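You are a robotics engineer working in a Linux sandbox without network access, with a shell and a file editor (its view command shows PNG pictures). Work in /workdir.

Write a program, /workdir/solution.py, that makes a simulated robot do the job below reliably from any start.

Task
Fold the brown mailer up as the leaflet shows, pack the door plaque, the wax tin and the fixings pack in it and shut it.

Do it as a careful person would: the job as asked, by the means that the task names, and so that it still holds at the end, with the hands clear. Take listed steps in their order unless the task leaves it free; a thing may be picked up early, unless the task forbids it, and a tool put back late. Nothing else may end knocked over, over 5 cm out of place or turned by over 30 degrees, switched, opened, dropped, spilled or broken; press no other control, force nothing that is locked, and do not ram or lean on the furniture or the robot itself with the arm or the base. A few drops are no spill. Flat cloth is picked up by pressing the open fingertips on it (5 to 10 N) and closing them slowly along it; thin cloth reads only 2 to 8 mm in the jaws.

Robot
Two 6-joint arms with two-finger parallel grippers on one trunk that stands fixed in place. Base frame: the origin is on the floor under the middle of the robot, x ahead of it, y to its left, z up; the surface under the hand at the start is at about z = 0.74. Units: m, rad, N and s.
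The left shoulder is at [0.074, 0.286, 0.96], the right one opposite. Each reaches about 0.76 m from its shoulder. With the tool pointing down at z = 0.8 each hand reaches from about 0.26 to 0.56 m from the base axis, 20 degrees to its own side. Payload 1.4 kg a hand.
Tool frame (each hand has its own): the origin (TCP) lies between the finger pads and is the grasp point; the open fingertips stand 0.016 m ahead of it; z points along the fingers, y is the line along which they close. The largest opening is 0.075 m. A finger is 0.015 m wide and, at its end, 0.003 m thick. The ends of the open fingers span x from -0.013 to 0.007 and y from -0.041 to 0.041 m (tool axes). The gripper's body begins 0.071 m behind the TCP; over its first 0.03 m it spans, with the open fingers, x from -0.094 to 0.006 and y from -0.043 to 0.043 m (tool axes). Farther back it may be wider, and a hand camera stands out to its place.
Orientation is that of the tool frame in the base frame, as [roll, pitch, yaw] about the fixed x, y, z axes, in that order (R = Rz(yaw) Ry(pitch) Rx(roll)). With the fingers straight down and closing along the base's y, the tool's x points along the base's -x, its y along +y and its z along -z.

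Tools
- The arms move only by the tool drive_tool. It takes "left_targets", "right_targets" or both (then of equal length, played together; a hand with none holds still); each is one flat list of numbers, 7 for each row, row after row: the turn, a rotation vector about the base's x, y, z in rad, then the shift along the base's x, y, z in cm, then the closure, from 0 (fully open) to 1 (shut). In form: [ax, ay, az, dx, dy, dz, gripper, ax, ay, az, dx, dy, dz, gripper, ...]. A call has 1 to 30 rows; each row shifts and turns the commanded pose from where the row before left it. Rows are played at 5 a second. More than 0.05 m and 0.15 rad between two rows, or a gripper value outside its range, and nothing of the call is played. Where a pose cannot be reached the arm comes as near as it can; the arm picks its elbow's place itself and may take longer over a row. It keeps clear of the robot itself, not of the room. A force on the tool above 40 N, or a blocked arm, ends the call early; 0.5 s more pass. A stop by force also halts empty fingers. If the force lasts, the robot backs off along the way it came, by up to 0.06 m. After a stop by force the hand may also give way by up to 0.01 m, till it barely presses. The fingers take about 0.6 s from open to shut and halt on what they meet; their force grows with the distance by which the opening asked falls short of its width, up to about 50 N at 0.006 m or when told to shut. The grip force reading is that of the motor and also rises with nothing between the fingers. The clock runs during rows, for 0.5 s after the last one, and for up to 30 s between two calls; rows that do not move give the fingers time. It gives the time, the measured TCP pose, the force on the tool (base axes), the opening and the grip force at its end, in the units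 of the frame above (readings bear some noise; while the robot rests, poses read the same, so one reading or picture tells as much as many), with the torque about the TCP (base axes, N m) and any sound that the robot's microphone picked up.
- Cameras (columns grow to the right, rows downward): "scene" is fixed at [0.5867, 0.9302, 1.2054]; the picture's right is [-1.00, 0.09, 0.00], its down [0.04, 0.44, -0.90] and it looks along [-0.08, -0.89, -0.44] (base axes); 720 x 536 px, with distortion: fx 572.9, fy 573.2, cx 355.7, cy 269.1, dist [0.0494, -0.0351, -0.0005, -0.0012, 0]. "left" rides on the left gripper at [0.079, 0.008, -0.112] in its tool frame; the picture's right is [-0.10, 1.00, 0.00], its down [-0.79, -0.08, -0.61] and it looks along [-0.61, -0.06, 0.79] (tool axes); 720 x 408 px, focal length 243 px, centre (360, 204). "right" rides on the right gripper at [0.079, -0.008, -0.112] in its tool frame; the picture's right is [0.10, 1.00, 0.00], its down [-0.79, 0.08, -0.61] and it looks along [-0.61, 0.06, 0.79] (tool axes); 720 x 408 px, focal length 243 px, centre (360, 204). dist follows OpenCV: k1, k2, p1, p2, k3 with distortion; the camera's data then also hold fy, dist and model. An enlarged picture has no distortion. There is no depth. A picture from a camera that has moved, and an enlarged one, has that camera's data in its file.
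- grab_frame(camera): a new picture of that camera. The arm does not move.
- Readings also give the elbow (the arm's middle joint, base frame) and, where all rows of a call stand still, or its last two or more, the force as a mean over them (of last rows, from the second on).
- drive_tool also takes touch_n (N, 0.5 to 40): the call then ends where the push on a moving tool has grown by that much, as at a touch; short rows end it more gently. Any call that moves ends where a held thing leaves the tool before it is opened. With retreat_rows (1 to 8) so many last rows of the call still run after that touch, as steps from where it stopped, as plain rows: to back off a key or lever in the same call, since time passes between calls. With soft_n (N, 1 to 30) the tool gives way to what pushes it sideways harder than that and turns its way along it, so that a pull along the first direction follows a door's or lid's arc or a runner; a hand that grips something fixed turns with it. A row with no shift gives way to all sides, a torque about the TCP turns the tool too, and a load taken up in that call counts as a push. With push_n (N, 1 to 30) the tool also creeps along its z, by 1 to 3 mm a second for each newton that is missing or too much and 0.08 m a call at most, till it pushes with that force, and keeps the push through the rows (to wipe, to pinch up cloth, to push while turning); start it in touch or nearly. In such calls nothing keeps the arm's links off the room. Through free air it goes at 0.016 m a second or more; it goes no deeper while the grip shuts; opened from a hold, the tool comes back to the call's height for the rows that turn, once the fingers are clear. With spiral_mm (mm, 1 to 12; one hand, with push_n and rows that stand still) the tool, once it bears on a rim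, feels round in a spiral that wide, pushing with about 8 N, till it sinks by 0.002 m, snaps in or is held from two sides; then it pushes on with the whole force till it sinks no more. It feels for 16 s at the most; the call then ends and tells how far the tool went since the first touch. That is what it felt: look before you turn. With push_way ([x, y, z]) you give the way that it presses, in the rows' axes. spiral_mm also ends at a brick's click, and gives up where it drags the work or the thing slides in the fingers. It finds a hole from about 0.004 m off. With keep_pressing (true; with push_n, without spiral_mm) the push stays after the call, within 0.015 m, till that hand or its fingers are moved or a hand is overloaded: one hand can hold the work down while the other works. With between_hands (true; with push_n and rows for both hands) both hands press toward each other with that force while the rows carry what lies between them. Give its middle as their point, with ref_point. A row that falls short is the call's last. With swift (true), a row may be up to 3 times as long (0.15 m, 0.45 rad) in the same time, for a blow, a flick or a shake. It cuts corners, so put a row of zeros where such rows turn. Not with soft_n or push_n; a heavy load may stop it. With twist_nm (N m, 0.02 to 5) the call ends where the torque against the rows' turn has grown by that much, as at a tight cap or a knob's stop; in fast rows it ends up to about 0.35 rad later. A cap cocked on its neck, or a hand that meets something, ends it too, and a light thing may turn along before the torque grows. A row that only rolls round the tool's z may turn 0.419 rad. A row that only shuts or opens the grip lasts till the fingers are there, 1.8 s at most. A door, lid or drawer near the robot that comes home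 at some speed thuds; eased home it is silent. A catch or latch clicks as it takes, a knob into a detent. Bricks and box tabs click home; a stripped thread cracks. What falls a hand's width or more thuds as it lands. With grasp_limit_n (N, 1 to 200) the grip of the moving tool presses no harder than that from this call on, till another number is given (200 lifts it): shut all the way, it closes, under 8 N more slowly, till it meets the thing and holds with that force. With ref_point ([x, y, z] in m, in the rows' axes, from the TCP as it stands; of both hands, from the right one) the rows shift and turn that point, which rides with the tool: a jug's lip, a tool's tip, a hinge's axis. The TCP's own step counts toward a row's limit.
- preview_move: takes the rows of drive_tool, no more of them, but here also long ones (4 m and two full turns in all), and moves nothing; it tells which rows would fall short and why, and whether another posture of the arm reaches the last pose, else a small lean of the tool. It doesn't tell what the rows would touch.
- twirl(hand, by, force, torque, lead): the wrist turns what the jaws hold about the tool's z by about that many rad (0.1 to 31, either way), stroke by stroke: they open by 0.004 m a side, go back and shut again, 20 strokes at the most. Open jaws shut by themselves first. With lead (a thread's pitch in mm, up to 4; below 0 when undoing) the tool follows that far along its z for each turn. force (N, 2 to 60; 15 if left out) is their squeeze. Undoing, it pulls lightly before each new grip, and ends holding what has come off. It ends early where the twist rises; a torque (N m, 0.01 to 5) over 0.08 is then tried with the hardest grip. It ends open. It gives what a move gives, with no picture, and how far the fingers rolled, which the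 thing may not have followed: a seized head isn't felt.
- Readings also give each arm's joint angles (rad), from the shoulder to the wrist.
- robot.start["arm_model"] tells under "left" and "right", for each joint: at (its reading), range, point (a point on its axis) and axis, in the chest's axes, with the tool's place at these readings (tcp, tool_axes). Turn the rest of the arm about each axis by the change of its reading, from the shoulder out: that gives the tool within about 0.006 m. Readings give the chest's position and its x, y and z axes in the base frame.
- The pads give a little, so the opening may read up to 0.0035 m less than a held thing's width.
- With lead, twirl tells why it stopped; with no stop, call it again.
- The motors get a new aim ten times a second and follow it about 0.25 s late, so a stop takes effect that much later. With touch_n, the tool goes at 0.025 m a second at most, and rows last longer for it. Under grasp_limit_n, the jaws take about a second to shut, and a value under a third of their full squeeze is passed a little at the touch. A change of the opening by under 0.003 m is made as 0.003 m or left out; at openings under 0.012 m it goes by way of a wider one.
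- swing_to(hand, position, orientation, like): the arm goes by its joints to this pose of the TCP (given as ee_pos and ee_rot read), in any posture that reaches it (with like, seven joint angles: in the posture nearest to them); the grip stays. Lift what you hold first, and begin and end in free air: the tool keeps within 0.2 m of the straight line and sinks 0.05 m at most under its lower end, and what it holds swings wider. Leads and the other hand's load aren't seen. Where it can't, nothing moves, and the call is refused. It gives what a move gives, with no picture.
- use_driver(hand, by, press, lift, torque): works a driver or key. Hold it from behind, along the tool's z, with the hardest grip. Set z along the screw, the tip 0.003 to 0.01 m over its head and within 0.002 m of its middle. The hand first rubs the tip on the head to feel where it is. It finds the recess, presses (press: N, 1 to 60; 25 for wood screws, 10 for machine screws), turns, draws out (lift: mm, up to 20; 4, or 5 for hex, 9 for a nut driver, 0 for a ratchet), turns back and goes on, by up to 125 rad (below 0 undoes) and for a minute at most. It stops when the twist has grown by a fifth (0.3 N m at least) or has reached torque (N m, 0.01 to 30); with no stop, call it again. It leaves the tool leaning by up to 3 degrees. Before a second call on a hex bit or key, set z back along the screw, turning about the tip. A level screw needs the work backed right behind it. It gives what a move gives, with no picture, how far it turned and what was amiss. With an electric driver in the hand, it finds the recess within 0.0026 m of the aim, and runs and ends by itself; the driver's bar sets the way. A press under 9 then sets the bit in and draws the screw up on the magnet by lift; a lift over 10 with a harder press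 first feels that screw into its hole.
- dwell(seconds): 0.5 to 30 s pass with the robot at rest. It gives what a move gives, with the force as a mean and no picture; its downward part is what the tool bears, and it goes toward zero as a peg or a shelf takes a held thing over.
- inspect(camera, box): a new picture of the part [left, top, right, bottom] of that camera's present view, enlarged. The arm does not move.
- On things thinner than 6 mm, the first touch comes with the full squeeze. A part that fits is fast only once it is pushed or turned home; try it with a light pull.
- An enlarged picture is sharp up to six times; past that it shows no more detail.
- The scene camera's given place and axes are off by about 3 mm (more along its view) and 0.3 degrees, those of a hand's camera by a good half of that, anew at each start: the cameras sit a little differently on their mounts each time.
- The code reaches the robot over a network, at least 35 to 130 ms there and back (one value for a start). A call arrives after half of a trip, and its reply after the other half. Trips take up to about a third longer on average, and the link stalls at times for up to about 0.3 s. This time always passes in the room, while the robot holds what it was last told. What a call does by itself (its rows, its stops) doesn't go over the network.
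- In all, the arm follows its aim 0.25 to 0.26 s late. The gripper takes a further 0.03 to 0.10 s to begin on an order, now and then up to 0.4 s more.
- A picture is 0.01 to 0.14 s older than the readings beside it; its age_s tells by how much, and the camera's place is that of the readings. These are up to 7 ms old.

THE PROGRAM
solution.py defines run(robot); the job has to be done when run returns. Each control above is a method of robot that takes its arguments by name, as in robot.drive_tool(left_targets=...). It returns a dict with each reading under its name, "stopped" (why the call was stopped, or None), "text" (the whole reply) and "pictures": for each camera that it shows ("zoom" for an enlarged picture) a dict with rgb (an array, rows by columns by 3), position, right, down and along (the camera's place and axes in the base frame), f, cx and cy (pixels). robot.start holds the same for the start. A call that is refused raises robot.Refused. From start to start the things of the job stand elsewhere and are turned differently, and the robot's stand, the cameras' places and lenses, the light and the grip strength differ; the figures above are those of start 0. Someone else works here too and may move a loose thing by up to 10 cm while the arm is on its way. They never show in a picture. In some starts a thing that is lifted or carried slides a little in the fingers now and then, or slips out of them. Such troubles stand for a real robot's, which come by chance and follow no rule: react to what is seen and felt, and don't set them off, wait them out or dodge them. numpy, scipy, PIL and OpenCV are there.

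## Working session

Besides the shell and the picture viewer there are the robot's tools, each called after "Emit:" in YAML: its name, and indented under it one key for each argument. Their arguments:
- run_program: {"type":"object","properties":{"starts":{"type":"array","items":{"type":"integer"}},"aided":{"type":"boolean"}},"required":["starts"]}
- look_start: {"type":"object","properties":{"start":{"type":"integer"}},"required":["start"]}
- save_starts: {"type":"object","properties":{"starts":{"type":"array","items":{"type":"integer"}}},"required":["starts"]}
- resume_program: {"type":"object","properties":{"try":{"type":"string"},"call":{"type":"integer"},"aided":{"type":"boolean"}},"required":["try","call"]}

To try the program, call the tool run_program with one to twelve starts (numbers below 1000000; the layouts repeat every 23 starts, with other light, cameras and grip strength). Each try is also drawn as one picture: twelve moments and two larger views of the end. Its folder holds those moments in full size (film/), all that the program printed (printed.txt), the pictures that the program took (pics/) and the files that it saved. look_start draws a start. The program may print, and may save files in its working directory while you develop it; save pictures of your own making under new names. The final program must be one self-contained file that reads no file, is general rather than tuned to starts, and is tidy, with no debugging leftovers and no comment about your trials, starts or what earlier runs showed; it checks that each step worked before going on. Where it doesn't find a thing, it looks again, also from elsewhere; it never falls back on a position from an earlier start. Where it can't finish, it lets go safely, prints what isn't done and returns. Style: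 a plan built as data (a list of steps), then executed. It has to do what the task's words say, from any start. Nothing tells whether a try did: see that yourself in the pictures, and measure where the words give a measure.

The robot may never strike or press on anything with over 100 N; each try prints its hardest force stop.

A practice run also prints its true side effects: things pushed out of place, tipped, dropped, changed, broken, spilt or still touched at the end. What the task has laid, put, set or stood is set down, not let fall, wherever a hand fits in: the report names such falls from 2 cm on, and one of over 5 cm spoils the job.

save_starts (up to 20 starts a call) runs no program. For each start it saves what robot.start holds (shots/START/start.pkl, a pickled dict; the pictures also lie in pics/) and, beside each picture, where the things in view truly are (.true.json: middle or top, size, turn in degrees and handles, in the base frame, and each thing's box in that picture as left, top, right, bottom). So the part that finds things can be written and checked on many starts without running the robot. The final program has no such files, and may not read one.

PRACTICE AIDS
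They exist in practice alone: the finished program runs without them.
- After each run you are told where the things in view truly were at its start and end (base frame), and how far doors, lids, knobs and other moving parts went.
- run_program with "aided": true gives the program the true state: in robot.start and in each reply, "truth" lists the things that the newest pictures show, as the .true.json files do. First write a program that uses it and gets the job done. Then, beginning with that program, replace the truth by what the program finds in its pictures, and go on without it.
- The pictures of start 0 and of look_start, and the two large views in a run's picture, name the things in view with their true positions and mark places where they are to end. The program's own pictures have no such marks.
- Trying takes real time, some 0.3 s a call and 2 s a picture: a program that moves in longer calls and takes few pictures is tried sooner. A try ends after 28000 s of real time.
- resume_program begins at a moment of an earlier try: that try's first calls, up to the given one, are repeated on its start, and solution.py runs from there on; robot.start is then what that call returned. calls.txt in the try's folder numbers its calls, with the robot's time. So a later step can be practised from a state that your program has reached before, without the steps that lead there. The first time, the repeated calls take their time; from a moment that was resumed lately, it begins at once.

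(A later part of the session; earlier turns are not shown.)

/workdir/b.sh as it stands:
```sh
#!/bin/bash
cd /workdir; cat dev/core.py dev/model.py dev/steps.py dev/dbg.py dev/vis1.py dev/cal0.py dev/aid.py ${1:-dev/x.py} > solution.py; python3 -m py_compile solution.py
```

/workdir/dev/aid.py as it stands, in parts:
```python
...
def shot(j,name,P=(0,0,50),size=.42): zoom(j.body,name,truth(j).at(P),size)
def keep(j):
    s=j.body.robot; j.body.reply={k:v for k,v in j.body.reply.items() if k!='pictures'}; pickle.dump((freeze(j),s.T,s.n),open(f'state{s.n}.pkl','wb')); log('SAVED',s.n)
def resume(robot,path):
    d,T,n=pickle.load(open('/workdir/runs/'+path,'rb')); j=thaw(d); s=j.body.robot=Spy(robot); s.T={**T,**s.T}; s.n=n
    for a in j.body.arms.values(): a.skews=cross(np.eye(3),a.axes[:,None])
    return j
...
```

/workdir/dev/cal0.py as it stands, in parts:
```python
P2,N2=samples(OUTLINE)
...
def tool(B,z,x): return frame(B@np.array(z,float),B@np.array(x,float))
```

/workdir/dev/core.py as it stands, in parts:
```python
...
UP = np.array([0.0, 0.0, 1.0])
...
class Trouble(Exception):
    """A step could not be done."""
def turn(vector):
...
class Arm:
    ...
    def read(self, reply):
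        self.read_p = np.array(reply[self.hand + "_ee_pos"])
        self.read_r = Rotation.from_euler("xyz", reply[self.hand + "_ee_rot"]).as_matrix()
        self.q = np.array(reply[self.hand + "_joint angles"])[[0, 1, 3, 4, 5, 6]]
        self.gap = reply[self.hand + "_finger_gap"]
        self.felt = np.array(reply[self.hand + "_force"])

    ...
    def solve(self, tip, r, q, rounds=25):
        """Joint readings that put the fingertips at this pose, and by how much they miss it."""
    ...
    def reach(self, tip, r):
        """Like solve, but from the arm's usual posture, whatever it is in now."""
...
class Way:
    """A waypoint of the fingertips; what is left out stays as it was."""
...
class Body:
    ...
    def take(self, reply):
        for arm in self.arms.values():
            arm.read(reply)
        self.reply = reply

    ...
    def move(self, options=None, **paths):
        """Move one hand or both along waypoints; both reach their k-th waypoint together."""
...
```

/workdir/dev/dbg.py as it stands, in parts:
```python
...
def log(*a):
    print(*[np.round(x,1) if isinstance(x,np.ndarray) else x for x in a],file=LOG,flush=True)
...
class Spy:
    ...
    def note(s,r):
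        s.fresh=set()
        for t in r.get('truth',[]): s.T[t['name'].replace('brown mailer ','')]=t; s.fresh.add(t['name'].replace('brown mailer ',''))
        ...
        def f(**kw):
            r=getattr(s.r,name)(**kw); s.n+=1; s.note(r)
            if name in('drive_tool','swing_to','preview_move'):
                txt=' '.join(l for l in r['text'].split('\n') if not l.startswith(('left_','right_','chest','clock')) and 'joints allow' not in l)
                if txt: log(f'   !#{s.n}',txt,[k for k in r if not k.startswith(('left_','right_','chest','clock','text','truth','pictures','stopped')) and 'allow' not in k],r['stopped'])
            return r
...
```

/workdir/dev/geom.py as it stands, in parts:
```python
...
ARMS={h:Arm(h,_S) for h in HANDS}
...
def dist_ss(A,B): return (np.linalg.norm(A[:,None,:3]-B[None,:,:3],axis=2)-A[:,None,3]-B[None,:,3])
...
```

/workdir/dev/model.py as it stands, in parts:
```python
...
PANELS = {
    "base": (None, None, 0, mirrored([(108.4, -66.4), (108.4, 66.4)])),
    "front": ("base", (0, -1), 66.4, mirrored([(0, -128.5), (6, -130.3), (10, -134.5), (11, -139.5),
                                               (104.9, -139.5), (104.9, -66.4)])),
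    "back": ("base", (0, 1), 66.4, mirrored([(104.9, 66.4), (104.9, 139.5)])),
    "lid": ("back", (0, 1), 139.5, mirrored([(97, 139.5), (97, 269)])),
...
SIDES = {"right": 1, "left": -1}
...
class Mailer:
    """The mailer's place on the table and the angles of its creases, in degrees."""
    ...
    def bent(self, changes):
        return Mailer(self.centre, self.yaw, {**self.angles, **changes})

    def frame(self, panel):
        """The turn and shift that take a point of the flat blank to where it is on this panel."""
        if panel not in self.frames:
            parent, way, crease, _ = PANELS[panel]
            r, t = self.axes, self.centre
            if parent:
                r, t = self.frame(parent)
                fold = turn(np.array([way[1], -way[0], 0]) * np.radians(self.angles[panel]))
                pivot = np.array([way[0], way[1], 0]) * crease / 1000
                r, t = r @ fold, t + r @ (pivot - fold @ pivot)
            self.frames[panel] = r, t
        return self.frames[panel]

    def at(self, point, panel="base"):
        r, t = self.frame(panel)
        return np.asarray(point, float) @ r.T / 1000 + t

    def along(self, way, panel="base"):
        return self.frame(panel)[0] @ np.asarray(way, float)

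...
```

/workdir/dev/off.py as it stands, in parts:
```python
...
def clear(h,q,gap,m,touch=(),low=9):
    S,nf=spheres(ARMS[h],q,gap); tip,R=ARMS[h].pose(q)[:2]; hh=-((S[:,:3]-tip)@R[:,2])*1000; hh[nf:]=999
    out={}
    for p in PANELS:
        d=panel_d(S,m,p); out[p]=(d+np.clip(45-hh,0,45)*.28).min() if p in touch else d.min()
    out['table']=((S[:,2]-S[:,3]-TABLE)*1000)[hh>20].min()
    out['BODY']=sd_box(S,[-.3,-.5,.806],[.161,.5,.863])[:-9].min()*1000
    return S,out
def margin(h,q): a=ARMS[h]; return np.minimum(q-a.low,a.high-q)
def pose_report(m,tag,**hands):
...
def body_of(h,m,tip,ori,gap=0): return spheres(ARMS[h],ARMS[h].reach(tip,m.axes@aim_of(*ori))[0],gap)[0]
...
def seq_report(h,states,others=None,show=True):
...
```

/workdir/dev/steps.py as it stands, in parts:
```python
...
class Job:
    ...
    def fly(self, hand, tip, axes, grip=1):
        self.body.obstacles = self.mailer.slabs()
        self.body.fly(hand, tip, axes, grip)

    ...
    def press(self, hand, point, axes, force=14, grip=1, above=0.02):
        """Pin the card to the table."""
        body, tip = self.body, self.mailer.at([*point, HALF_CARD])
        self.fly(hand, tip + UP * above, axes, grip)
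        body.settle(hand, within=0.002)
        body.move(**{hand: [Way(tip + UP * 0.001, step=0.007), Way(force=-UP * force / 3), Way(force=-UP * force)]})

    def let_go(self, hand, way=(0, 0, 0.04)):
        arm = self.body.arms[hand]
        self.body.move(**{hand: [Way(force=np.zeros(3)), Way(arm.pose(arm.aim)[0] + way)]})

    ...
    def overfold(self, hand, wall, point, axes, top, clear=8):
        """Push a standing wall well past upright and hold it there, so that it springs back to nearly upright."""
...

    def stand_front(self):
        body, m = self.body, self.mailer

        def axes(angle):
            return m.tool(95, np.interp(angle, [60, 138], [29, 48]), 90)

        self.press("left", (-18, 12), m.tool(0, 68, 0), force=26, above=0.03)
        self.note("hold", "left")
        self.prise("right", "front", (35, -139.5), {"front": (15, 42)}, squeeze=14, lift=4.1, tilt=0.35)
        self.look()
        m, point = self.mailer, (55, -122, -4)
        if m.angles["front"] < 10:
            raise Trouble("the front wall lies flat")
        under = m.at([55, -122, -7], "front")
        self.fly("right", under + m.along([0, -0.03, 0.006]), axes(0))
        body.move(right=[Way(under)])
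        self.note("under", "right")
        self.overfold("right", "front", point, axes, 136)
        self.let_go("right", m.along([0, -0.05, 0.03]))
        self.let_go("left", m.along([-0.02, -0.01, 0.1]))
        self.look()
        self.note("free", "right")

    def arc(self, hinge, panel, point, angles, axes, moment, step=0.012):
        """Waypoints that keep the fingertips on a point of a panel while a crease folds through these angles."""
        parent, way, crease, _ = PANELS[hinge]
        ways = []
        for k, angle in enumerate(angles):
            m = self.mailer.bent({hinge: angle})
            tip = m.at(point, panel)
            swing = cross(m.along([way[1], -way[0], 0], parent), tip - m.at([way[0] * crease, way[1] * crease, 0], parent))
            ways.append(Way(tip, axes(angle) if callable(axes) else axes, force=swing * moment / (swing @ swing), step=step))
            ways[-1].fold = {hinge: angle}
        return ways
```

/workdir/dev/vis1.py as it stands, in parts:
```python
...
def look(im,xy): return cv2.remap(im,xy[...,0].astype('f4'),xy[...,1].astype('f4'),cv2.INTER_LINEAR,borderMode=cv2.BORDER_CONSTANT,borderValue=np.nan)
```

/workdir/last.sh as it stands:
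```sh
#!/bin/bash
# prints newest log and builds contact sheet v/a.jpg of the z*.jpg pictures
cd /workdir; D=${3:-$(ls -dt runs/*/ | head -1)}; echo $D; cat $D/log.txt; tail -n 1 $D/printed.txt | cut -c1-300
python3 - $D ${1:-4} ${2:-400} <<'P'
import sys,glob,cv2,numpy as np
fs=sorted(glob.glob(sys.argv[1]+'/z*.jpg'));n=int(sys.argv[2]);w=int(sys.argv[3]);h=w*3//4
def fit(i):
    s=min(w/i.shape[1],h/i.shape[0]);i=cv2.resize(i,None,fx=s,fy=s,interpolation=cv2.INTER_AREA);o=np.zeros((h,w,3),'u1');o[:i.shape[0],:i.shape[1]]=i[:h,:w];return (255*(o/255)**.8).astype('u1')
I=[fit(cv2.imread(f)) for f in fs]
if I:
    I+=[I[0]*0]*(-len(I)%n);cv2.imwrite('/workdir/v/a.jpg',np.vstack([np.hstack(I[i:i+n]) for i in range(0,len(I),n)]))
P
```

```bash
cd /workdir
cat > o1.py <<'E'
exec(open('dev/off.py').read())
m=Mailer((.39,.20),-18).bent({'back':76,'lid':15})
def reared(m,a):
    k=m.bent({'front':a}); piv=m.at([0,-66.4,0]); T=turn(m.along([np.radians(a),0,0])); k.axes=T@m.axes; k.centre=piv+T@(m.centre-piv); return k
hp,hold=[40,-85,1.5],(92,34,-90); H=body_of('right',m,m.at(hp),hold)
seq_report('right',[(reared(m,a),m.at(hp),m.tool(*hold),0,('front',)) for a in(0,40)])
for u,d in((-10,55),(0,45),(-10,65)):
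  print(u,d); seq_report('left',[(k,k.at([u,314,0],'tuck'),k.tool(0,d,0),3,('tuck',)) for a in(0,20,30,40) for k in[reared(m,a)]],H)
E
python3 o1.py
```

```text
    0 [ 0.8  0.9  2.1 -0.8  1.2 -1.9] {'table': 9, 'front': 11, 'joint5': 15, 'base': 18}
    1 [ 0.8  0.9  2.1 -0.8  1.2 -1.9] {'table': 9, 'front': 11, 'joint5': 15, 'base': 17}
-10 55
    0 [-0.  -0.1  1.9  0.7  1.4 -0.3] {'tuck': 5}
    1 [ 0.6 -0.1  1.8  0.9  2.   0. ] {'tuck': 5}
    2 [ 0.8 -0.   1.7  1.   2.3  0.2] {'tuck': 5}
    3 [1.  0.2 1.5 1.2 2.5 0.4] {'arm': 0, 'tuck': 5}
0 45
    0 [-0.  -0.2  2.1  0.5  1.3 -0.2] {'tuck': 4}
    1 [ 0.6 -0.3  2.   0.6  2.  -0.1] {'tuck': 4}
    2 [ 0.8 -0.1  1.9  0.7  2.3  0. ] {'tuck': 4}
    3 [1.  0.1 1.8 0.9 2.5 0.2] {'tuck': 4, 'arm': 11}
-10 65
    0 [ 0.   0.   1.7  1.   1.5 -0.3] {'tuck': 7}
    1 [0.5 0.  1.6 1.1 2.  0.1] {'tuck': 7}
    2 [0.8 0.2 1.5 1.3 2.2 0.3] {'tuck': 7, 'joint3': 20}
    3 [1.  0.4 1.3 1.5 2.4 0.5] {'joint3': 6, 'arm': 7, 'tuck': 7}
```

```bash
cd /workdir && python3 - <<'E'
s=open('dev/model.py').read()
s=s.replace('''    def frame(self, panel):''','''    def tipped(self, pivot, spin):
        """The mailer turned as a whole about a point of its base."""
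        copy, pivot = self.bent({}), self.at(pivot)
        copy.axes, copy.centre = turn(spin) @ self.axes, pivot + turn(spin) @ (self.centre - pivot)
        return copy

    def frame(self, panel):''')
open('dev/model.py','w').write(s)
s=open('dev/steps.py').read()
a=s.index('    def stand_front('); b=s.index('    def arc(')
new='''    def crease_front(self, top=38):
        """Pin the front wall and swing the rest of the box up by its tuck, so that the front crease takes a set."""
        body, m = self.body, self.mailer

        def stance(angle, height=314, pull=1.0):
            reared = m.tipped((0, -66.4, 0), m.along([np.radians(angle), 0, 0]))
            axes = reared.axes @ m.axes.T @ turn(m.along([np.radians(m.angles["back"] + m.angles["lid"] - 90), 0, 0])) @ m.tool(0, 48, 0)
            return Way(reared.at([-5, height, 0], "tuck"), axes, force=reared.along(UP) * pull * np.interp(angle, [0, 14], [0, 2.8]))

        self.press("right", (40, -85), m.tool(92, 36, -90), force=14)
        first = stance(0, 360)
        self.fly("left", first.tip, first.axes, 0.2)
        body.move(left=[stance(0), Way(grip=1)], options={"grasp_limit_n": 20})
        self.note("grasp", "left", "right")
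        body.move(left=[stance(angle) for angle in np.linspace(0, top, 5)[1:]])
        body.take(body.robot.dwell(seconds=4))
        self.note("reared", "left", "right")
        shot(self, "reared", (0, 0, 100), 0.5)
        body.move(left=[stance(angle, pull=0.3) for angle in np.linspace(top, 0, 5)[1:]] + [Way(grip=0.4), stance(0, 365)])
        self.let_go("right", m.along([0, -0.05, 0.04]))
        self.look()
        self.note("free", "left", "right")

    def stand_front(self):
        body, m, point = self.body, self.mailer, (55, -122, -4)

        def axes(angle):
            return m.tool(95, np.interp(angle, [60, 138], [29, 48]), 90)

        if m.angles["front"] < 10:
            raise Trouble("the front wall lies flat")
        self.press("left", (-40, 8), m.tool(15, 82, 15), force=22, above=0.03)
        self.note("hold", "left")
        under = m.at([55, -122, -7], "front")
        self.fly("right", under + m.along([0, -0.03, 0.006]), axes(0))
        body.move(right=[Way(under)])
        self.note("under", "right")
        self.overfold("right", "front", point, axes, 136)
        self.let_go("right", m.along([0, -0.05, 0.03]))
        self.let_go("left", m.along([-0.02, -0.01, 0.1]))
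        self.look()
        self.note("free", "right")

'''
s=s[:a]+new+s[b:]
open('dev/steps.py','w').write(s)
E
cat > dev/x.py <<'E'
def run(robot):
    j=resume(robot,'037_start8/state117.pkl'); b=j.body; b.worst=0
    j.crease_front(); keep(j); j.stand_front(); shot(j,'end'); keep(j)
E
./b.sh
```

```text
(no output)
```

Emit:
resume_program:
  try: "037_start8"
  call: 117
  aided: true

```text
start 8: the program crashed; ended at 267 s after 9 calls; force stops 0; side effects: none; picture: runs/043_start8/film.png
truly, at the start (base frame, m): brown mailer middle [0.376, 0.112, 0.741], turned -59.0 degrees; door plaque middle [0.474, -0.234, 0.765], turned 93.0 degrees; brown mailer inside top [0.38, 0.114, 0.743], turned -59.0 degrees; wax tin middle [0.394, -0.234, 0.765], turned 90.0 degrees; fixings pack middle [0.314, -0.234, 0.765], turned 85.0 degrees; order board middle [0.394, -0.234, 0.748], turned 90.0 degrees; brown mailer front wall middle [0.288, 0.059, 0.741], turned to 0.0 degrees (shut 90.0, open 0.0); brown mailer right front ear middle [0.359, -0.056, 0.741], turned to -0.0 degrees (shut 90.0, open 0.0); brown mailer left front ear middle [0.22, 0.175, 0.741], turned to -0.0 degrees (shut 90.0, open 0.0); brown mailer right outer wall middle [0.451, -0.012, 0.741], turned to 0.0 degrees (shut 90.0, open 0.0); brown mailer back wall middle [0.465, 0.165, 0.741], turned to -0.0 degrees (shut 90.0, open 0.0); brown mailer left outer wall middle [0.301, 0.236, 0.741], turned to 0.0 degrees (shut 90.0, open 0.0); brown mailer right wall top middle [0.472, -0.046, 0.741], turned to 0.0 degrees (shut 90.0, open 0.0); brown mailer left wall top middle [0.281, 0.27, 0.741], turned to 0.0 degrees (shut 90.0, open 0.0); brown mailer right back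 ear middle [0.533, 0.049, 0.741], turned to 0.0 degrees (shut 90.0, open 0.0); brown mailer right inner wall middle [0.492, -0.08, 0.741], turned to 0.0 degrees (shut 90.0, open 0.0)
truly, at the end (base frame, m): brown mailer middle [0.39, 0.197, 0.741], turned -19.0 degrees; door plaque middle [0.474, -0.234, 0.765], turned 93.0 degrees; brown mailer inside top [0.391, 0.2, 0.743], turned -19.0 degrees; fixings pack middle [0.314, -0.234, 0.765], turned 85.0 degrees; brown mailer front wall middle [0.356, 0.1, 0.747], turned to 9.1 degrees (shut 90.0, open 0.0); brown mailer tuck flap middle [0.424, 0.293, 0.973], turned to 0.9 degrees (shut 90.0, open 0.0); brown mailer right front ear middle [0.484, 0.057, 0.747], turned to 0.0 degrees (shut 90.0, open 0.0); brown mailer lid middle [0.421, 0.286, 0.875], turned to 13.8 degrees (shut 90.0, open 0.0); brown mailer left front ear middle [0.229, 0.145, 0.747], turned to 0.0 degrees (shut 90.0, open 0.0); brown mailer right outer wall middle [0.527, 0.149, 0.742], turned to 0.4 degrees (shut 90.0, open 0.0); brown mailer left lid wing middle [0.304, 0.327, 0.876], turned to 0.0 degrees (shut 90.0, open 0.0); brown mailer right wall top middle [0.565, 0.136, 0.742], turned to 0.0 degrees (shut 90.0, open 0.0); brown mailer right lid wing middle [0.539, 0.245, 0.876], turned to 0.0 degrees (shut 90.0, open 0.0); brown mailer back wall middle [0.416, 0.27, 0.776], turned to 71.5 degrees (shut 90.0, open 0.0); brown mailer right inner wall middle [0.602, 0.123, 0.742], turned to 0.0 degrees (shut 90.0, open 0.0); brown mailer left outer wall middle [0.253, 0.244, 0.742], turned to 0.9 degrees (shut 90.0, open 0.0)
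truly, parts that move: brown mailer front wall turns from 90 (shut) to 0 (open) degrees: 0 at the start, 0 to 28 on the way, 9.1 at the end; brown mailer right front ear turns from 90 (shut) to 0 (open) degrees: -0 at the start, -0 to -0 on the way, 0 at the end; brown mailer left front ear turns from 90 (shut) to 0 (open) degrees: -0 at the start, -0 to -0 on the way, 0 at the end; brown mailer right outer wall turns from 90 (shut) to 0 (open) degrees: 0 at the start, 0 to 0.7 on the way, 0.4 at the end; brown mailer back wall turns from 90 (shut) to 0 (open) degrees: -0 at the start, -0 to 86.8 on the way, 71.5 at the end; brown mailer left outer wall turns from 90 (shut) to 0 (open) degrees: 0 at the start, 0 to 2.1 on the way, 0.9 at the end; brown mailer right wall top turns from 90 (shut) to 0 (open) degrees: 0 at the start, 0 to 0 on the way, 0 at the end; brown mailer left wall top turns from 90 (shut) to 0 (open) degrees: 0 at the start, 0 to 0 on the way, 0 at the end
Traceback (most recent call last):
  File "solution.py", line 826, in run
    j.crease_front(); keep(j); j.stand_front(); shot(j,'end'); keep(j)
                               ~~~~~~~~~~~~~^^
  File "solution.py", line 649, in stand_front
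    raise Trouble("the front wall lies flat")
<run_path>.Trouble: the front wall lies flat
```

```bash
cd /workdir && ./last.sh 3 420
```

```text
runs/043_start8/
#121 t250 grasp L[-5,87,242] e[-1,1,-3] F[0,0,1] gap2.6 R[36,-93,-7] e[-4,-7,-9] F[-2,-5,18] | back=74 lid=14 RBE=-1 | 388,197,-18.5  
#123 t258 reared L[-6,-83,271] e[0,6,-16] F[3,7,-9] gap2.6 R[36,-81,-4] e[-3,-4,-7] F[-3,-6,19] | front=28 back=87 lid=10 RBE=-1 LO=2 | 386,188,-18.9 tilt31 
#126 t266 free L[-7,85,294] e[0,-1,-2] F[-1,-1,-1] gap44.5 R[40,-136,43] e[1,1,0] F[1,2,-2] | front=9 back=72 lid=14 tuck=1 RBE=-1 LO=1 | 390,197,-19.2  
SAVED 126
<run_path>.Trouble: the front wall lies flat
```

View /workdir/v/a.jpg

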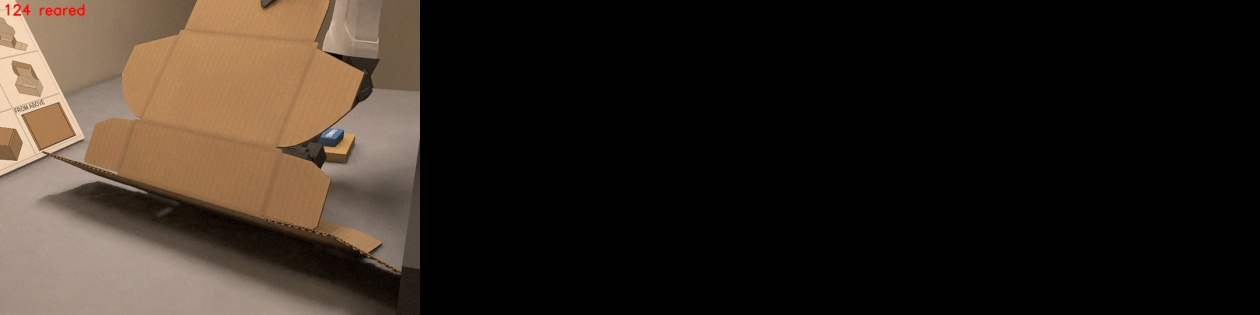

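```bash
cd /workdir
cat > o1.py <<'E'
exec(open('dev/off.py').read())
m0=Mailer((.38,.32),-90).bent({'back':76,'lid':15,'front':77})
A=(-5,30,60,90,120,148)
def states(m,ear,K):
    s=1 if 'right' in ear else -1; t=1 if 'back' in ear else -1
    return [(k,k.at([s*148,t*92,-4],ear),k.tool(*[np.interp(a,[0,148],c) for c in zip(*K)]),0,(ear,)) for a in A for k in[m.bent({ear:a})]]
def sc(h,st,H):
    q=None;S_=[]
    for m,tip,R,gap,touch in st:
        q,miss=ARMS[h].reach(tip,R) if q is None else ARMS[h].solve(tip,R,q,60)
        if miss>.02: return -100-miss*1000
        S,o=clear(h,q,gap,m,touch); o['BODY']-=12; o['table']+=5; o['j']=margin(h,q).min()*60+3-miss*4000; o['elbow']=(q[2]-.35)*60
        if H is not None: o['arm']=dist_ss(S[::2],H[::2]).min()*1000-25
        S_+=list(o.values())
    return -4*np.log(np.exp(-np.clip(S_,-150,99)/4).sum()+np.exp(-25/4))
def opt(f,x0,sig,n=60,seed=0):
    rg=np.random.default_rng(seed); best=max([(f(np.array(x,float)),i) for i,x in enumerate(x0)]); s,x=best[0],np.array(x0[best[1]],float)
    for g in np.geomspace(1,.25,n):
        y=x+rg.normal(0,1,x.shape)*sig*g; t=f(y)
        if t>s: s,x=t,y
    return round(s,1),np.round(x).astype(int).tolist()
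open('dev/off2.py','w').write(''.join(open('o1.py').readlines()[6:21]))
HR=body_of('right',m0,m0.at([125,0,1.5]),(165,40,0+90))
pose_report(m0,'hold',right=(m0.at([125,0,1.5]),m0.tool(165,40,90),0,('right outer',)))
pose_report(m0,'hold',right=(m0.at([125,0,1.5]),m0.tool(155,40,90),0,('right outer',)))
m=m0
for ear,h in(('left back ear','left'),('left front ear','left'),('right back ear','right'),('right front ear','right')):
    if h=='right': H=body_of('left',m,m.at([-30,-10,1.5]),(60,80,0))
    else: H=HR
    hd=0 if h=='left' else 180
    r=opt(lambda K:sc(h,states(m,ear,K),H),[[(hd+d,e,ro),(hd+d2,e,ro)] for d,d2 in((0,0),(-15,-15),(15,15)) for e in(35,55) for ro in(-90,90,-135,135,180,0)],np.array([12,8,15]))
    print(ear,r); seq_report(h,states(m,ear,r[1]),H); m=m.bent({ear:83})
E
time python3 o1.py; cat dev/off2.py | head -3
```

```text
hold           | R: q[0.8,1.0,1.6,-0.3,1.2,1.2] table=11
hold           | R: q[0.9,1.0,1.7,-0.4,1.4,1.4] table=11
left back ear (np.float64(-1.4), [[29, 47, 193], [24, 43, 209]])
    0 [-0.7  1.1  1.3  1.   0.8  1. ] {'left back ear': 7, 'left inner': 12, 'table': 15, 'left wing': 19}
    1 [-0.8  1.1  1.4  1.   0.8  0.9] {'left back ear': 2, 'left inner': 17}
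    2 [-0.8  1.   1.5  1.   0.8  0.8] {'left back ear': 7}
    3 [-0.8  1.   1.6  0.9  0.8  0.8] {'left back ear': 10}
    4 [-0.7  0.9  1.6  0.9  0.8  0.7] {'left back ear': 11}
    5 [-0.6  0.9  1.6  0.8  0.8  0.7] {'left back ear': 13, 'left outer': 17, 'left inner': 17, 'left top': 17}
left front ear (np.float64(-0.7), [[20, 33, -104], [13, 31, -82]])
    0 [-1.   1.1  1.4  1.4  0.8 -0.7] {'left front ear': 4, 'BODY': 13, 'joint3': 14, 'left inner': 19}
    1 [-0.9  1.1  1.3  1.4  0.8 -0.7] {'left front ear': 8, 'joint3': 11}
    2 [-0.8  1.1  1.3  1.4  0.8 -0.8] {'joint3': 11, 'left front ear': 14}
    3 [-0.8  1.1  1.4  1.4  0.7 -0.8] {'left front ear': 12, 'joint3': 14}
    4 [-0.7  1.   1.5  1.3  0.7 -0.9] {'left front ear': 11, 'joint3': 18}
    5 [-0.7  1.   1.6  1.2  0.7 -1. ] {'left front ear': 8, 'front': 13, 'left back ear': 14}
right back ear (np.float64(-0.1), [[150, 29, -65], [171, 21, -56]])
    0 [ 0.9  1.   1.7 -0.6  1.4 -1.2] {'right back ear': 6}
    1 [ 0.9  1.   1.8 -0.7  1.4 -1.2] {'right back ear': 4}
    2 [ 0.9  1.   1.8 -0.7  1.3 -1.2] {'right back ear': 7, 'right front ear': 17}
    3 [ 0.9  1.   1.7 -0.7  1.3 -1.2] {'right front ear': 13, 'right back ear': 14}
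    4 [ 0.9  1.   1.6 -0.7  1.2 -1.2] {'right front ear': 11, 'right back ear': 13}
    5 [ 0.9  1.1  1.5 -0.6  1.1 -1.2] {'right back ear': 11, 'back': 17, 'table': 18}
right front ear (np.float64(1.2), [[185, 24, -60], [191, 35, 3]])
    0 [ 1.   0.9  2.1 -0.9  0.9 -1.4] {'right front ear': 4, 'right outer': 18}
    1 [ 0.9  0.8  2.  -0.7  0.9 -1.2] {'right front ear': 8}
    2 [ 0.9  0.9  1.8 -0.5  0.9 -1.1] {'right front ear': 13, 'table': 18, 'right inner': 19}
    3 [ 0.9  0.9  1.6 -0.3  0.9 -0.9] {'right front ear': 14, 'right inner': 15, 'table': 18}
    4 [ 0.9  1.   1.4 -0.1  0.9 -0.7] {'right front ear': 14, 'right inner': 16, 'table': 19}
    5 [ 1.   1.1  1.3  0.   0.9 -0.5] {'right front ear': 13, 'right inner': 18}
def sc(h,st,H):
    q=None;S_=[]
    for m,tip,R,gap,touch in st:
real	0m16.813s
user	0m15.090s
sys	0m0.225s
```

```bash
cd /workdir && python3 - <<'E'
s=open('/workdir/dev/off2.py').read()
s=s[:s.index("open('dev/off2")] if "open('dev/off2" in s else s
print(s[-300:])
open('/workdir/dev/off.py','a').write(s)
E
cat > o1.py <<'E'
exec(open('dev/off.py').read())
A={'back':76,'lid':15,'front':88}
for u,d in((-60,65),(-40,55),(-70,75)):
  print(u,d); seq_report('left',[(k,k.at([u,-121,0],'front'),k.tool(0,d,0),3,('front',)) for c,y in(((.405,.19),-25),((.39,.32),-40),((.39,.32),-90),((.37,.15),-90)) for k in[Mailer(c,y).bent(A)]])
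A.update({e:83 for e in PANELS if 'ear' in e}); A['front']=80
print('rear right'); m=Mailer((.39,.32),-90).bent(A); H=body_of('right',m,m.at([135,0,1.5]),(160,34,90))
for u,d in((-45,65),(-30,50)):
  seq_report('left',[(k,k.at([u,-121,0],'front'),m.tool(0,d-a*.5,0),3,('front',)) for a in(0,15,32) for k in[m.bent({'right outer':a}).tipped((108.4,0,0),m.along([0,np.radians(a),0]))]],H)
print('rear left')
for c in((.37,.15),(.39,.32)):
 m=Mailer(c,-90).bent(A).bent({'right outer':50*(c[1]<.2)}); H=body_of('left',m,m.at([-140,0,1.5]),(30,45,-90)); pose_report(m,'',left=(m.at([-140,0,1.5]),m.tool(30,45,-90),0,('left outer',)))
 for u,d in((45,55),(45,40)):
  seq_report('right',[(k,k.at([u,-121,0],'front'),m.tool(180,d-a*.3,0),3,('front',)) for a in(0,15,32) for k in[m.bent({'left outer':a}).tipped((-108.4,0,0),m.along([0,-np.radians(a),0]))]],H)
E
python3 o1.py
```

```text
 rg=np.random.default_rng(seed); best=max([(f(np.array(x,float)),i) for i,x in enumerate(x0)]); s,x=best[0],np.array(x0[best[1]],float)
    for g in np.geomspace(1,.25,n):
        y=x+rg.normal(0,1,x.shape)*sig*g; t=f(y)
        if t>s: s,x=t,y
    return round(s,1),np.round(x).astype(int).tolist()

-60 65
    0 [0.5 0.1 2.5 0.1 1.6 0.1] {'front': 7, 'BODY': 11}
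    1 [-0.1 -0.   2.6  0.3  1.2 -0.8] {'front': 7, 'BODY': 9}
    2 [-0.4  0.3  2.2  0.8  1.2 -2. ] {'joint5': 1, 'front': 7}
    3 [ 0.2  0.1  2.4  0.5  1.1 -1.3] {'front': 7}
-40 55
    0 [ 0.5  0.1  2.6 -0.2  1.6  0.1] {'front': 7, 'BODY': 11}
    1 [-0.2 -0.1  2.7  0.1  1.1 -0.8] {'front': 7, 'BODY': 8}
    2 [-0.4  0.4  2.1  0.9  1.1 -2. ] {'joint5': -21, 'front': 6}
    3 [ 0.2  0.1  2.4  0.4  1.  -1.4] {'front': 7}
-70 75
    0 [0.5 0.2 2.3 0.4 1.6 0.1] {'front': 7}
    1 [-0.1  0.   2.5  0.4  1.4 -0.8] {'front': 7}
    2 [-0.4  0.3  2.2  0.7  1.3 -1.9] {'front': 7, 'joint5': 10}
    3 [ 0.3  0.1  2.4  0.5  1.3 -1.3] {'front': 7}
rear right
    0 [-0.4  0.3  2.2  0.8  1.2 -2. ] {'front': 4, 'joint5': 7}
    1 [-0.4  0.2  2.1  1.   1.1 -2. ] {'joint5': 0, 'front': 2, 'left front ear': 20}
    2 [-0.4  0.2  2.1  1.2  0.9 -2. ] {'left front ear': -7, 'joint5': -4, 'front': -2, 'left inner': 0}
    0 [-0.4  0.4  2.2  0.9  1.  -2. ] {'joint5': -36, 'front': 4}
    1 [-0.4  0.3  2.1  1.   0.9 -2. ] {'joint5': -51, 'front': 1, 'left front ear': 18}
    2 [-0.4  0.3  2.1  1.1  0.8 -2. ] {'joint5': -58, 'left front ear': -3, 'front': -2, 'left outer': 8}
rear left
               | L: q[-0.4,0.7,2.2,0.1,0.8,0.2] 
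    0 [ 1.   0.6  1.8  0.2  1.2 -0.5] {'right inner': -2, 'front': 4}
    1 [ 1.   0.5  1.8  0.2  1.2 -0.5] {'front': 1, 'right inner': 8, 'right front ear': 12}
    2 [ 1.   0.5  1.7  0.2  1.2 -0.4] {'right front ear': -8, 'right inner': -5, 'front': -1, 'right top': 16}
    0 [ 0.9  0.5  2.1 -0.3  1.1 -0.5] {'front': 1, 'right inner': 8, 'right front ear': 17}
    1 [ 0.9  0.5  2.1 -0.3  1.  -0.4] {'right front ear': -4, 'front': -2, 'right inner': 2}
    2 [ 0.9  0.5  2.  -0.3  1.  -0.4] {'right inner': -15, 'right front ear': -7, 'front': -2, 'right outer': -1}
               | L: q[-0.8,1.0,1.5,0.9,0.8,-0.3] 
    0 [ 1.1  1.3  0.5  0.8  1.3 -0.4] {'front': 4, 'elbow': 11}
    1 [ 1.1  1.3  0.3  0.8  1.3 -0.4] {'elbow': -2, 'front': 1, 'right front ear': 12, 'joint2': 20}
    2 [ 1.1  1.4  0.1  0.9  1.3 -0.3] {'joint2': -54, 'elbow': -17, 'right front ear': -8, 'front': -5}
    0 [ 1.1  1.   1.2  0.1  1.2 -0.3] {'front': 1, 'right front ear': 17}
    1 [ 1.1  1.   1.2  0.1  1.2 -0.3] {'right front ear': -4, 'front': -2, 'right inner': 4, 'right top': 11}
    2 [ 1.1  1.   1.   0.1  1.2 -0.3] {'right front ear': -7, 'front': -2, 'right outer': 2, 'right top': 6}
```

```bash
cd /workdir
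cat > o1.py <<'E'
exec(open('dev/off.py').read())
A={'back':76,'lid':15,'front':78}; A.update({e:85 for e in PANELS if 'ear' in e})
def roll_states(m,side,K,seq):
    s=SIDES[side]; st=[]
    for o,p in seq:
        k=m.bent({side+' outer':o,side+' top':p,side+' inner':p}); t=o+2*p
        hd,dip,lean=[np.interp(t,[70,130,190],c) for c in zip(*K[0])]
        R=turn(m.along([np.radians(lean),0,0]))@m.tool(hd,dip,K[1])
        f=k.at([s*238,K[2],-3],side+' inner'); g=0
        if p>=40: g=min(70,abs((m.axes.T@(f-m.centre))[0]*1000-s*111))
        y=R[:,1]*np.sign(R[:,1]@m.along([s,0,0])); st.append((k,f+y*g/2000,R,g,(side+' inner',side+' outer',side+' top')))
    return st
SEQ=[(8,0),(40,6),(70,6),(91,10),(91,28),(90,45),(90,60),(90,75),(90,88)]
m=Mailer((.38,.32),-88).bent(A)
print('lift left P2'); seq_report('left',[(k,k.at([0,314,0],'tuck'),k.tool(0,55,0),3,('tuck',)) for a in(0,18) for k in[m.tipped((0,-66.4,0),m.along([np.radians(a),0,0]))]])
print('lift left P2'); seq_report('left',[(k,k.at([0,314,0],'tuck'),k.tool(0,75,180),3,('tuck',)) for a in(0,18) for k in[m.tipped((0,-66.4,0),m.along([np.radians(a),0,0]))]])
H=body_of('left',m,m.at([-40,-5,1.5]),(60,75,0)); pose_report(m,'hold',left=(m.at([-40,-5,1.5]),m.tool(60,75,0),0,('base',)))
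for r in(90,-90): seq_report('right',roll_states(m,'right',([(175,28,0),(175,30,0),(175,40,0)],r,30),SEQ[:4]),H)
m=Mailer((.37,.15),-88).bent(A).bent({'right outer':48})
print('lift right P3'); seq_report('right',[(k,k.at([50,314,0],'tuck'),k.tool(180,40,0),3,('tuck',)) for a in(0,18) for k in[m.tipped((0,-66.4,0),m.along([np.radians(a),0,0]))]])
for hold in((150,58,0),(130,58,0),(180,60,0)): pose_report(m,'hold',right=(m.at([25,0,1.5]),m.tool(*hold),0,('base',)))
H=body_of('right',m,m.at([25,0,1.5]),(130,58,0))
for r in(90,-90): print('left roll',r); seq_report('left',roll_states(m,'left',([(20,28,0),(10,55,5),(0,90,10)],r,10),SEQ),H)
m=m.bent({'left outer':90,'left top':90,'left inner':90})
H=body_of('left',m,m.at([-40,-5,1.5]),(40,70,0)); pose_report(m,'hold',left=(m.at([-40,-5,1.5]),m.tool(40,70,0),0,('base',)))
for r in(90,-90): print('right roll',r); seq_report('right',roll_states(m,'right',([(180,28,0),(180,55,5),(180,90,15)],r,0),SEQ[1:]),H)
E
python3 o1.py
```

```text
lift left P2
    0 [-0.2  0.5  1.2  1.5  1.  -1.7] {'joint3': -35, 'tuck': 1}
    1 [-0.3 -0.   1.7  1.4  0.9 -1.9] {'tuck': 5, 'joint5': 11}
lift left P2
    0 [-0.3  0.5  1.1  1.5  1.3  1.3] {'joint3': -15, 'tuck': 3}
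    1 [-0.4 -0.   1.7  1.2  1.2  1.2] {'tuck': 4}
hold           | L: q[-0.2,0.5,2.2,0.2,1.4,-0.7] tuck=-6 lid=-5
    0 [ 0.5  1.   1.7 -0.4  0.7  0.9] {'right inner': 3}
    1 [ 0.6  0.9  1.7 -0.2  0.8  1. ] {'right inner': 10}
    2 [ 0.7  0.9  1.5 -0.1  0.9  1.1] {'right inner': 12}
    3 [0.8 1.  1.2 0.  0.9 1.1] {'right wing': -5, 'right inner': 13}
    0 [ 0.6  0.9  2.1 -0.8  0.8 -2. ] {'joint5': -15, 'right inner': 3, 'table': 14}
    1 [ 0.7  0.7  2.  -0.5  0.9 -2. ] {'joint5': 2, 'right inner': 9}
    2 [ 0.8  0.7  1.8 -0.3  1.  -2. ] {'joint5': 9, 'right inner': 13}
    3 [ 0.9  0.8  1.6 -0.2  1.  -1.9] {'joint5': 11, 'right inner': 14}
lift right P3
    0 [ 0.6  0.8  0.9  0.9  0.9 -0.8] {'tuck': 4}
    1 [ 0.8  0.2  1.6  0.5  1.2 -0.7] {'tuck': 4}
hold           | R: q[0.9,0.9,1.6,0.1,1.5,-0.1] right_inner=-1 right_top=-0 right_outer=1
hold           | R: q[1.0,0.9,1.5,0.2,1.7,0.2] 
hold           | R: q[0.9,0.9,1.4,0.4,1.2,-0.7] right_inner=-15 right_top=3 right_outer=10
left roll 90
    0 [-0.8  1.1  1.8  1.2  0.6  2. ] {'joint5': -72, 'table': -12, 'left inner': 0}
    1 [-0.8  0.9  1.9  1.3  0.5  2. ] {'joint5': -90, 'left inner': 13}
    2 [-0.6  0.7  2.   1.3  0.5  2. ] {'joint5': -144, 'left inner': 19}
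    3 [-0.4  0.7  2.   1.3  0.5  2. ] {'joint5': -234}
    4 [-0.3  0.6  2.   1.1  0.7  2. ] {'joint5': -331}
    5 [-0.3  0.4  2.2  0.7  0.9  2. ] {'joint5': -379, 'left back ear': 9}
    6 [-0.3  0.4  2.3  0.5  1.   2. ] {'joint5': -392, 'left front ear': -2, 'left outer': 7, 'left inner': 7}
    7 [-0.3  0.5  2.3  0.5  1.   2. ] {'joint5': -383, 'left front ear': -1, 'left outer': 8, 'left wing': 13}
    8 [-0.4  0.5  2.3  0.4  1.   2. ] {'joint5': -372, 'left front ear': 11, 'left back ear': 12, 'left wing': 14}
left roll -90
    0 [-0.7  1.1  1.6  1.1  0.6 -0.6] {'left inner': 3}
    1 [-0.6  0.8  1.7  1.1  0.5 -0.5] {'left inner': 8}
    2 [-0.5  0.5  1.9  0.8  0.6 -0.2] {'left inner': 11}
    3 [-0.2  0.3  2.   0.7  0.8  0.1] {'left wing': 5, 'left inner': 11}
    4 [0.  0.3 2.  0.6 1.1 0.2] {'tuck': -11, 'lid': -5, 'left wing': -4, 'left inner': 12}
    5 [0.1 0.3 2.  0.6 1.5 0.2] {'tuck': -19, 'lid': -7, 'left wing': -7, 'arm': 4}
    6 [0.2 0.4 2.1 0.5 1.6 0.2] {'tuck': -33, 'left wing': -6, 'lid': -6, 'arm': -5}
    7 [0.2 0.4 2.1 0.4 1.6 0.2] {'tuck': -33, 'lid': -5, 'left wing': -5, 'left back ear': -2}
    8 [0.1 0.4 2.1 0.4 1.6 0.2] {'tuck': -32, 'lid': -11, 'left wing': -5, 'left back ear': -1}
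hold           | L: q[0.3,0.4,2.3,0.1,1.4,-0.5] tuck=8 lid=9 left_inner=11 left_top=12
right roll 90
    0 [0.2 0.6 2.  0.1 0.5 0.4] {'right inner': 11}
    1 [0.4 0.5 1.9 0.2 0.7 0.6] {'right inner': 13}
    2 [0.6 0.6 1.7 0.3 1.  0.7] {'right wing': -2, 'right inner': 13}
    3 [0.7 0.7 1.4 0.6 1.3 0.7] {'right wing': -1, 'tuck': -1, 'lid': 0, 'right inner': 13}
    4 [0.8 0.8 1.3 0.8 1.7 0.8] {'arm': 3, 'right wing': 9, 'lid': 9, 'right front ear': 12}
    5 [0.9 0.9 1.2 0.9 1.8 0.8] {'arm': -7, 'right front ear': 5, 'right outer': 9, 'right top': 9}
    6 [0.9 0.9 1.3 0.8 1.8 0.8] {'right back ear': 0, 'right front ear': 0, 'right outer': 1, 'right top': 2}
    7 [0.8 0.9 1.4 0.7 1.8 0.8] {'right back ear': -1, 'right front ear': -1, 'right outer': 1, 'right top': 2}
right roll -90
    0 [ 0.3  0.6  2.7 -1.   0.6 -2. ] {'joint5': -110, 'right inner': 4}
    1 [ 0.6  0.3  2.5 -0.6  0.8 -2. ] {'joint5': -90, 'right inner': 10}
    2 [ 0.8  0.3  2.2 -0.1  1.1 -2. ] {'joint5': -89, 'right inner': 11}
    3 [ 0.9  0.5  1.8  0.4  1.5 -2. ] {'joint5': -84, 'right inner': 12, 'arm': 15}
    4 [ 1.   0.7  1.6  0.7  1.8 -2. ] {'joint5': -64, 'arm': 0, 'right front ear': 11, 'right top': 12}
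    5 [ 1.   0.8  1.5  0.7  1.8 -2. ] {'joint5': -48, 'arm': -7, 'right front ear': -3, 'right top': 2}
    6 [ 1.   0.8  1.6  0.7  1.8 -2. ] {'joint5': -52, 'right front ear': -8, 'right outer': -8, 'right top': -6}
    7 [ 1.   0.8  1.6  0.6  1.8 -2. ] {'joint5': -57, 'right front ear': -8, 'right outer': -8, 'right top': -7}
```

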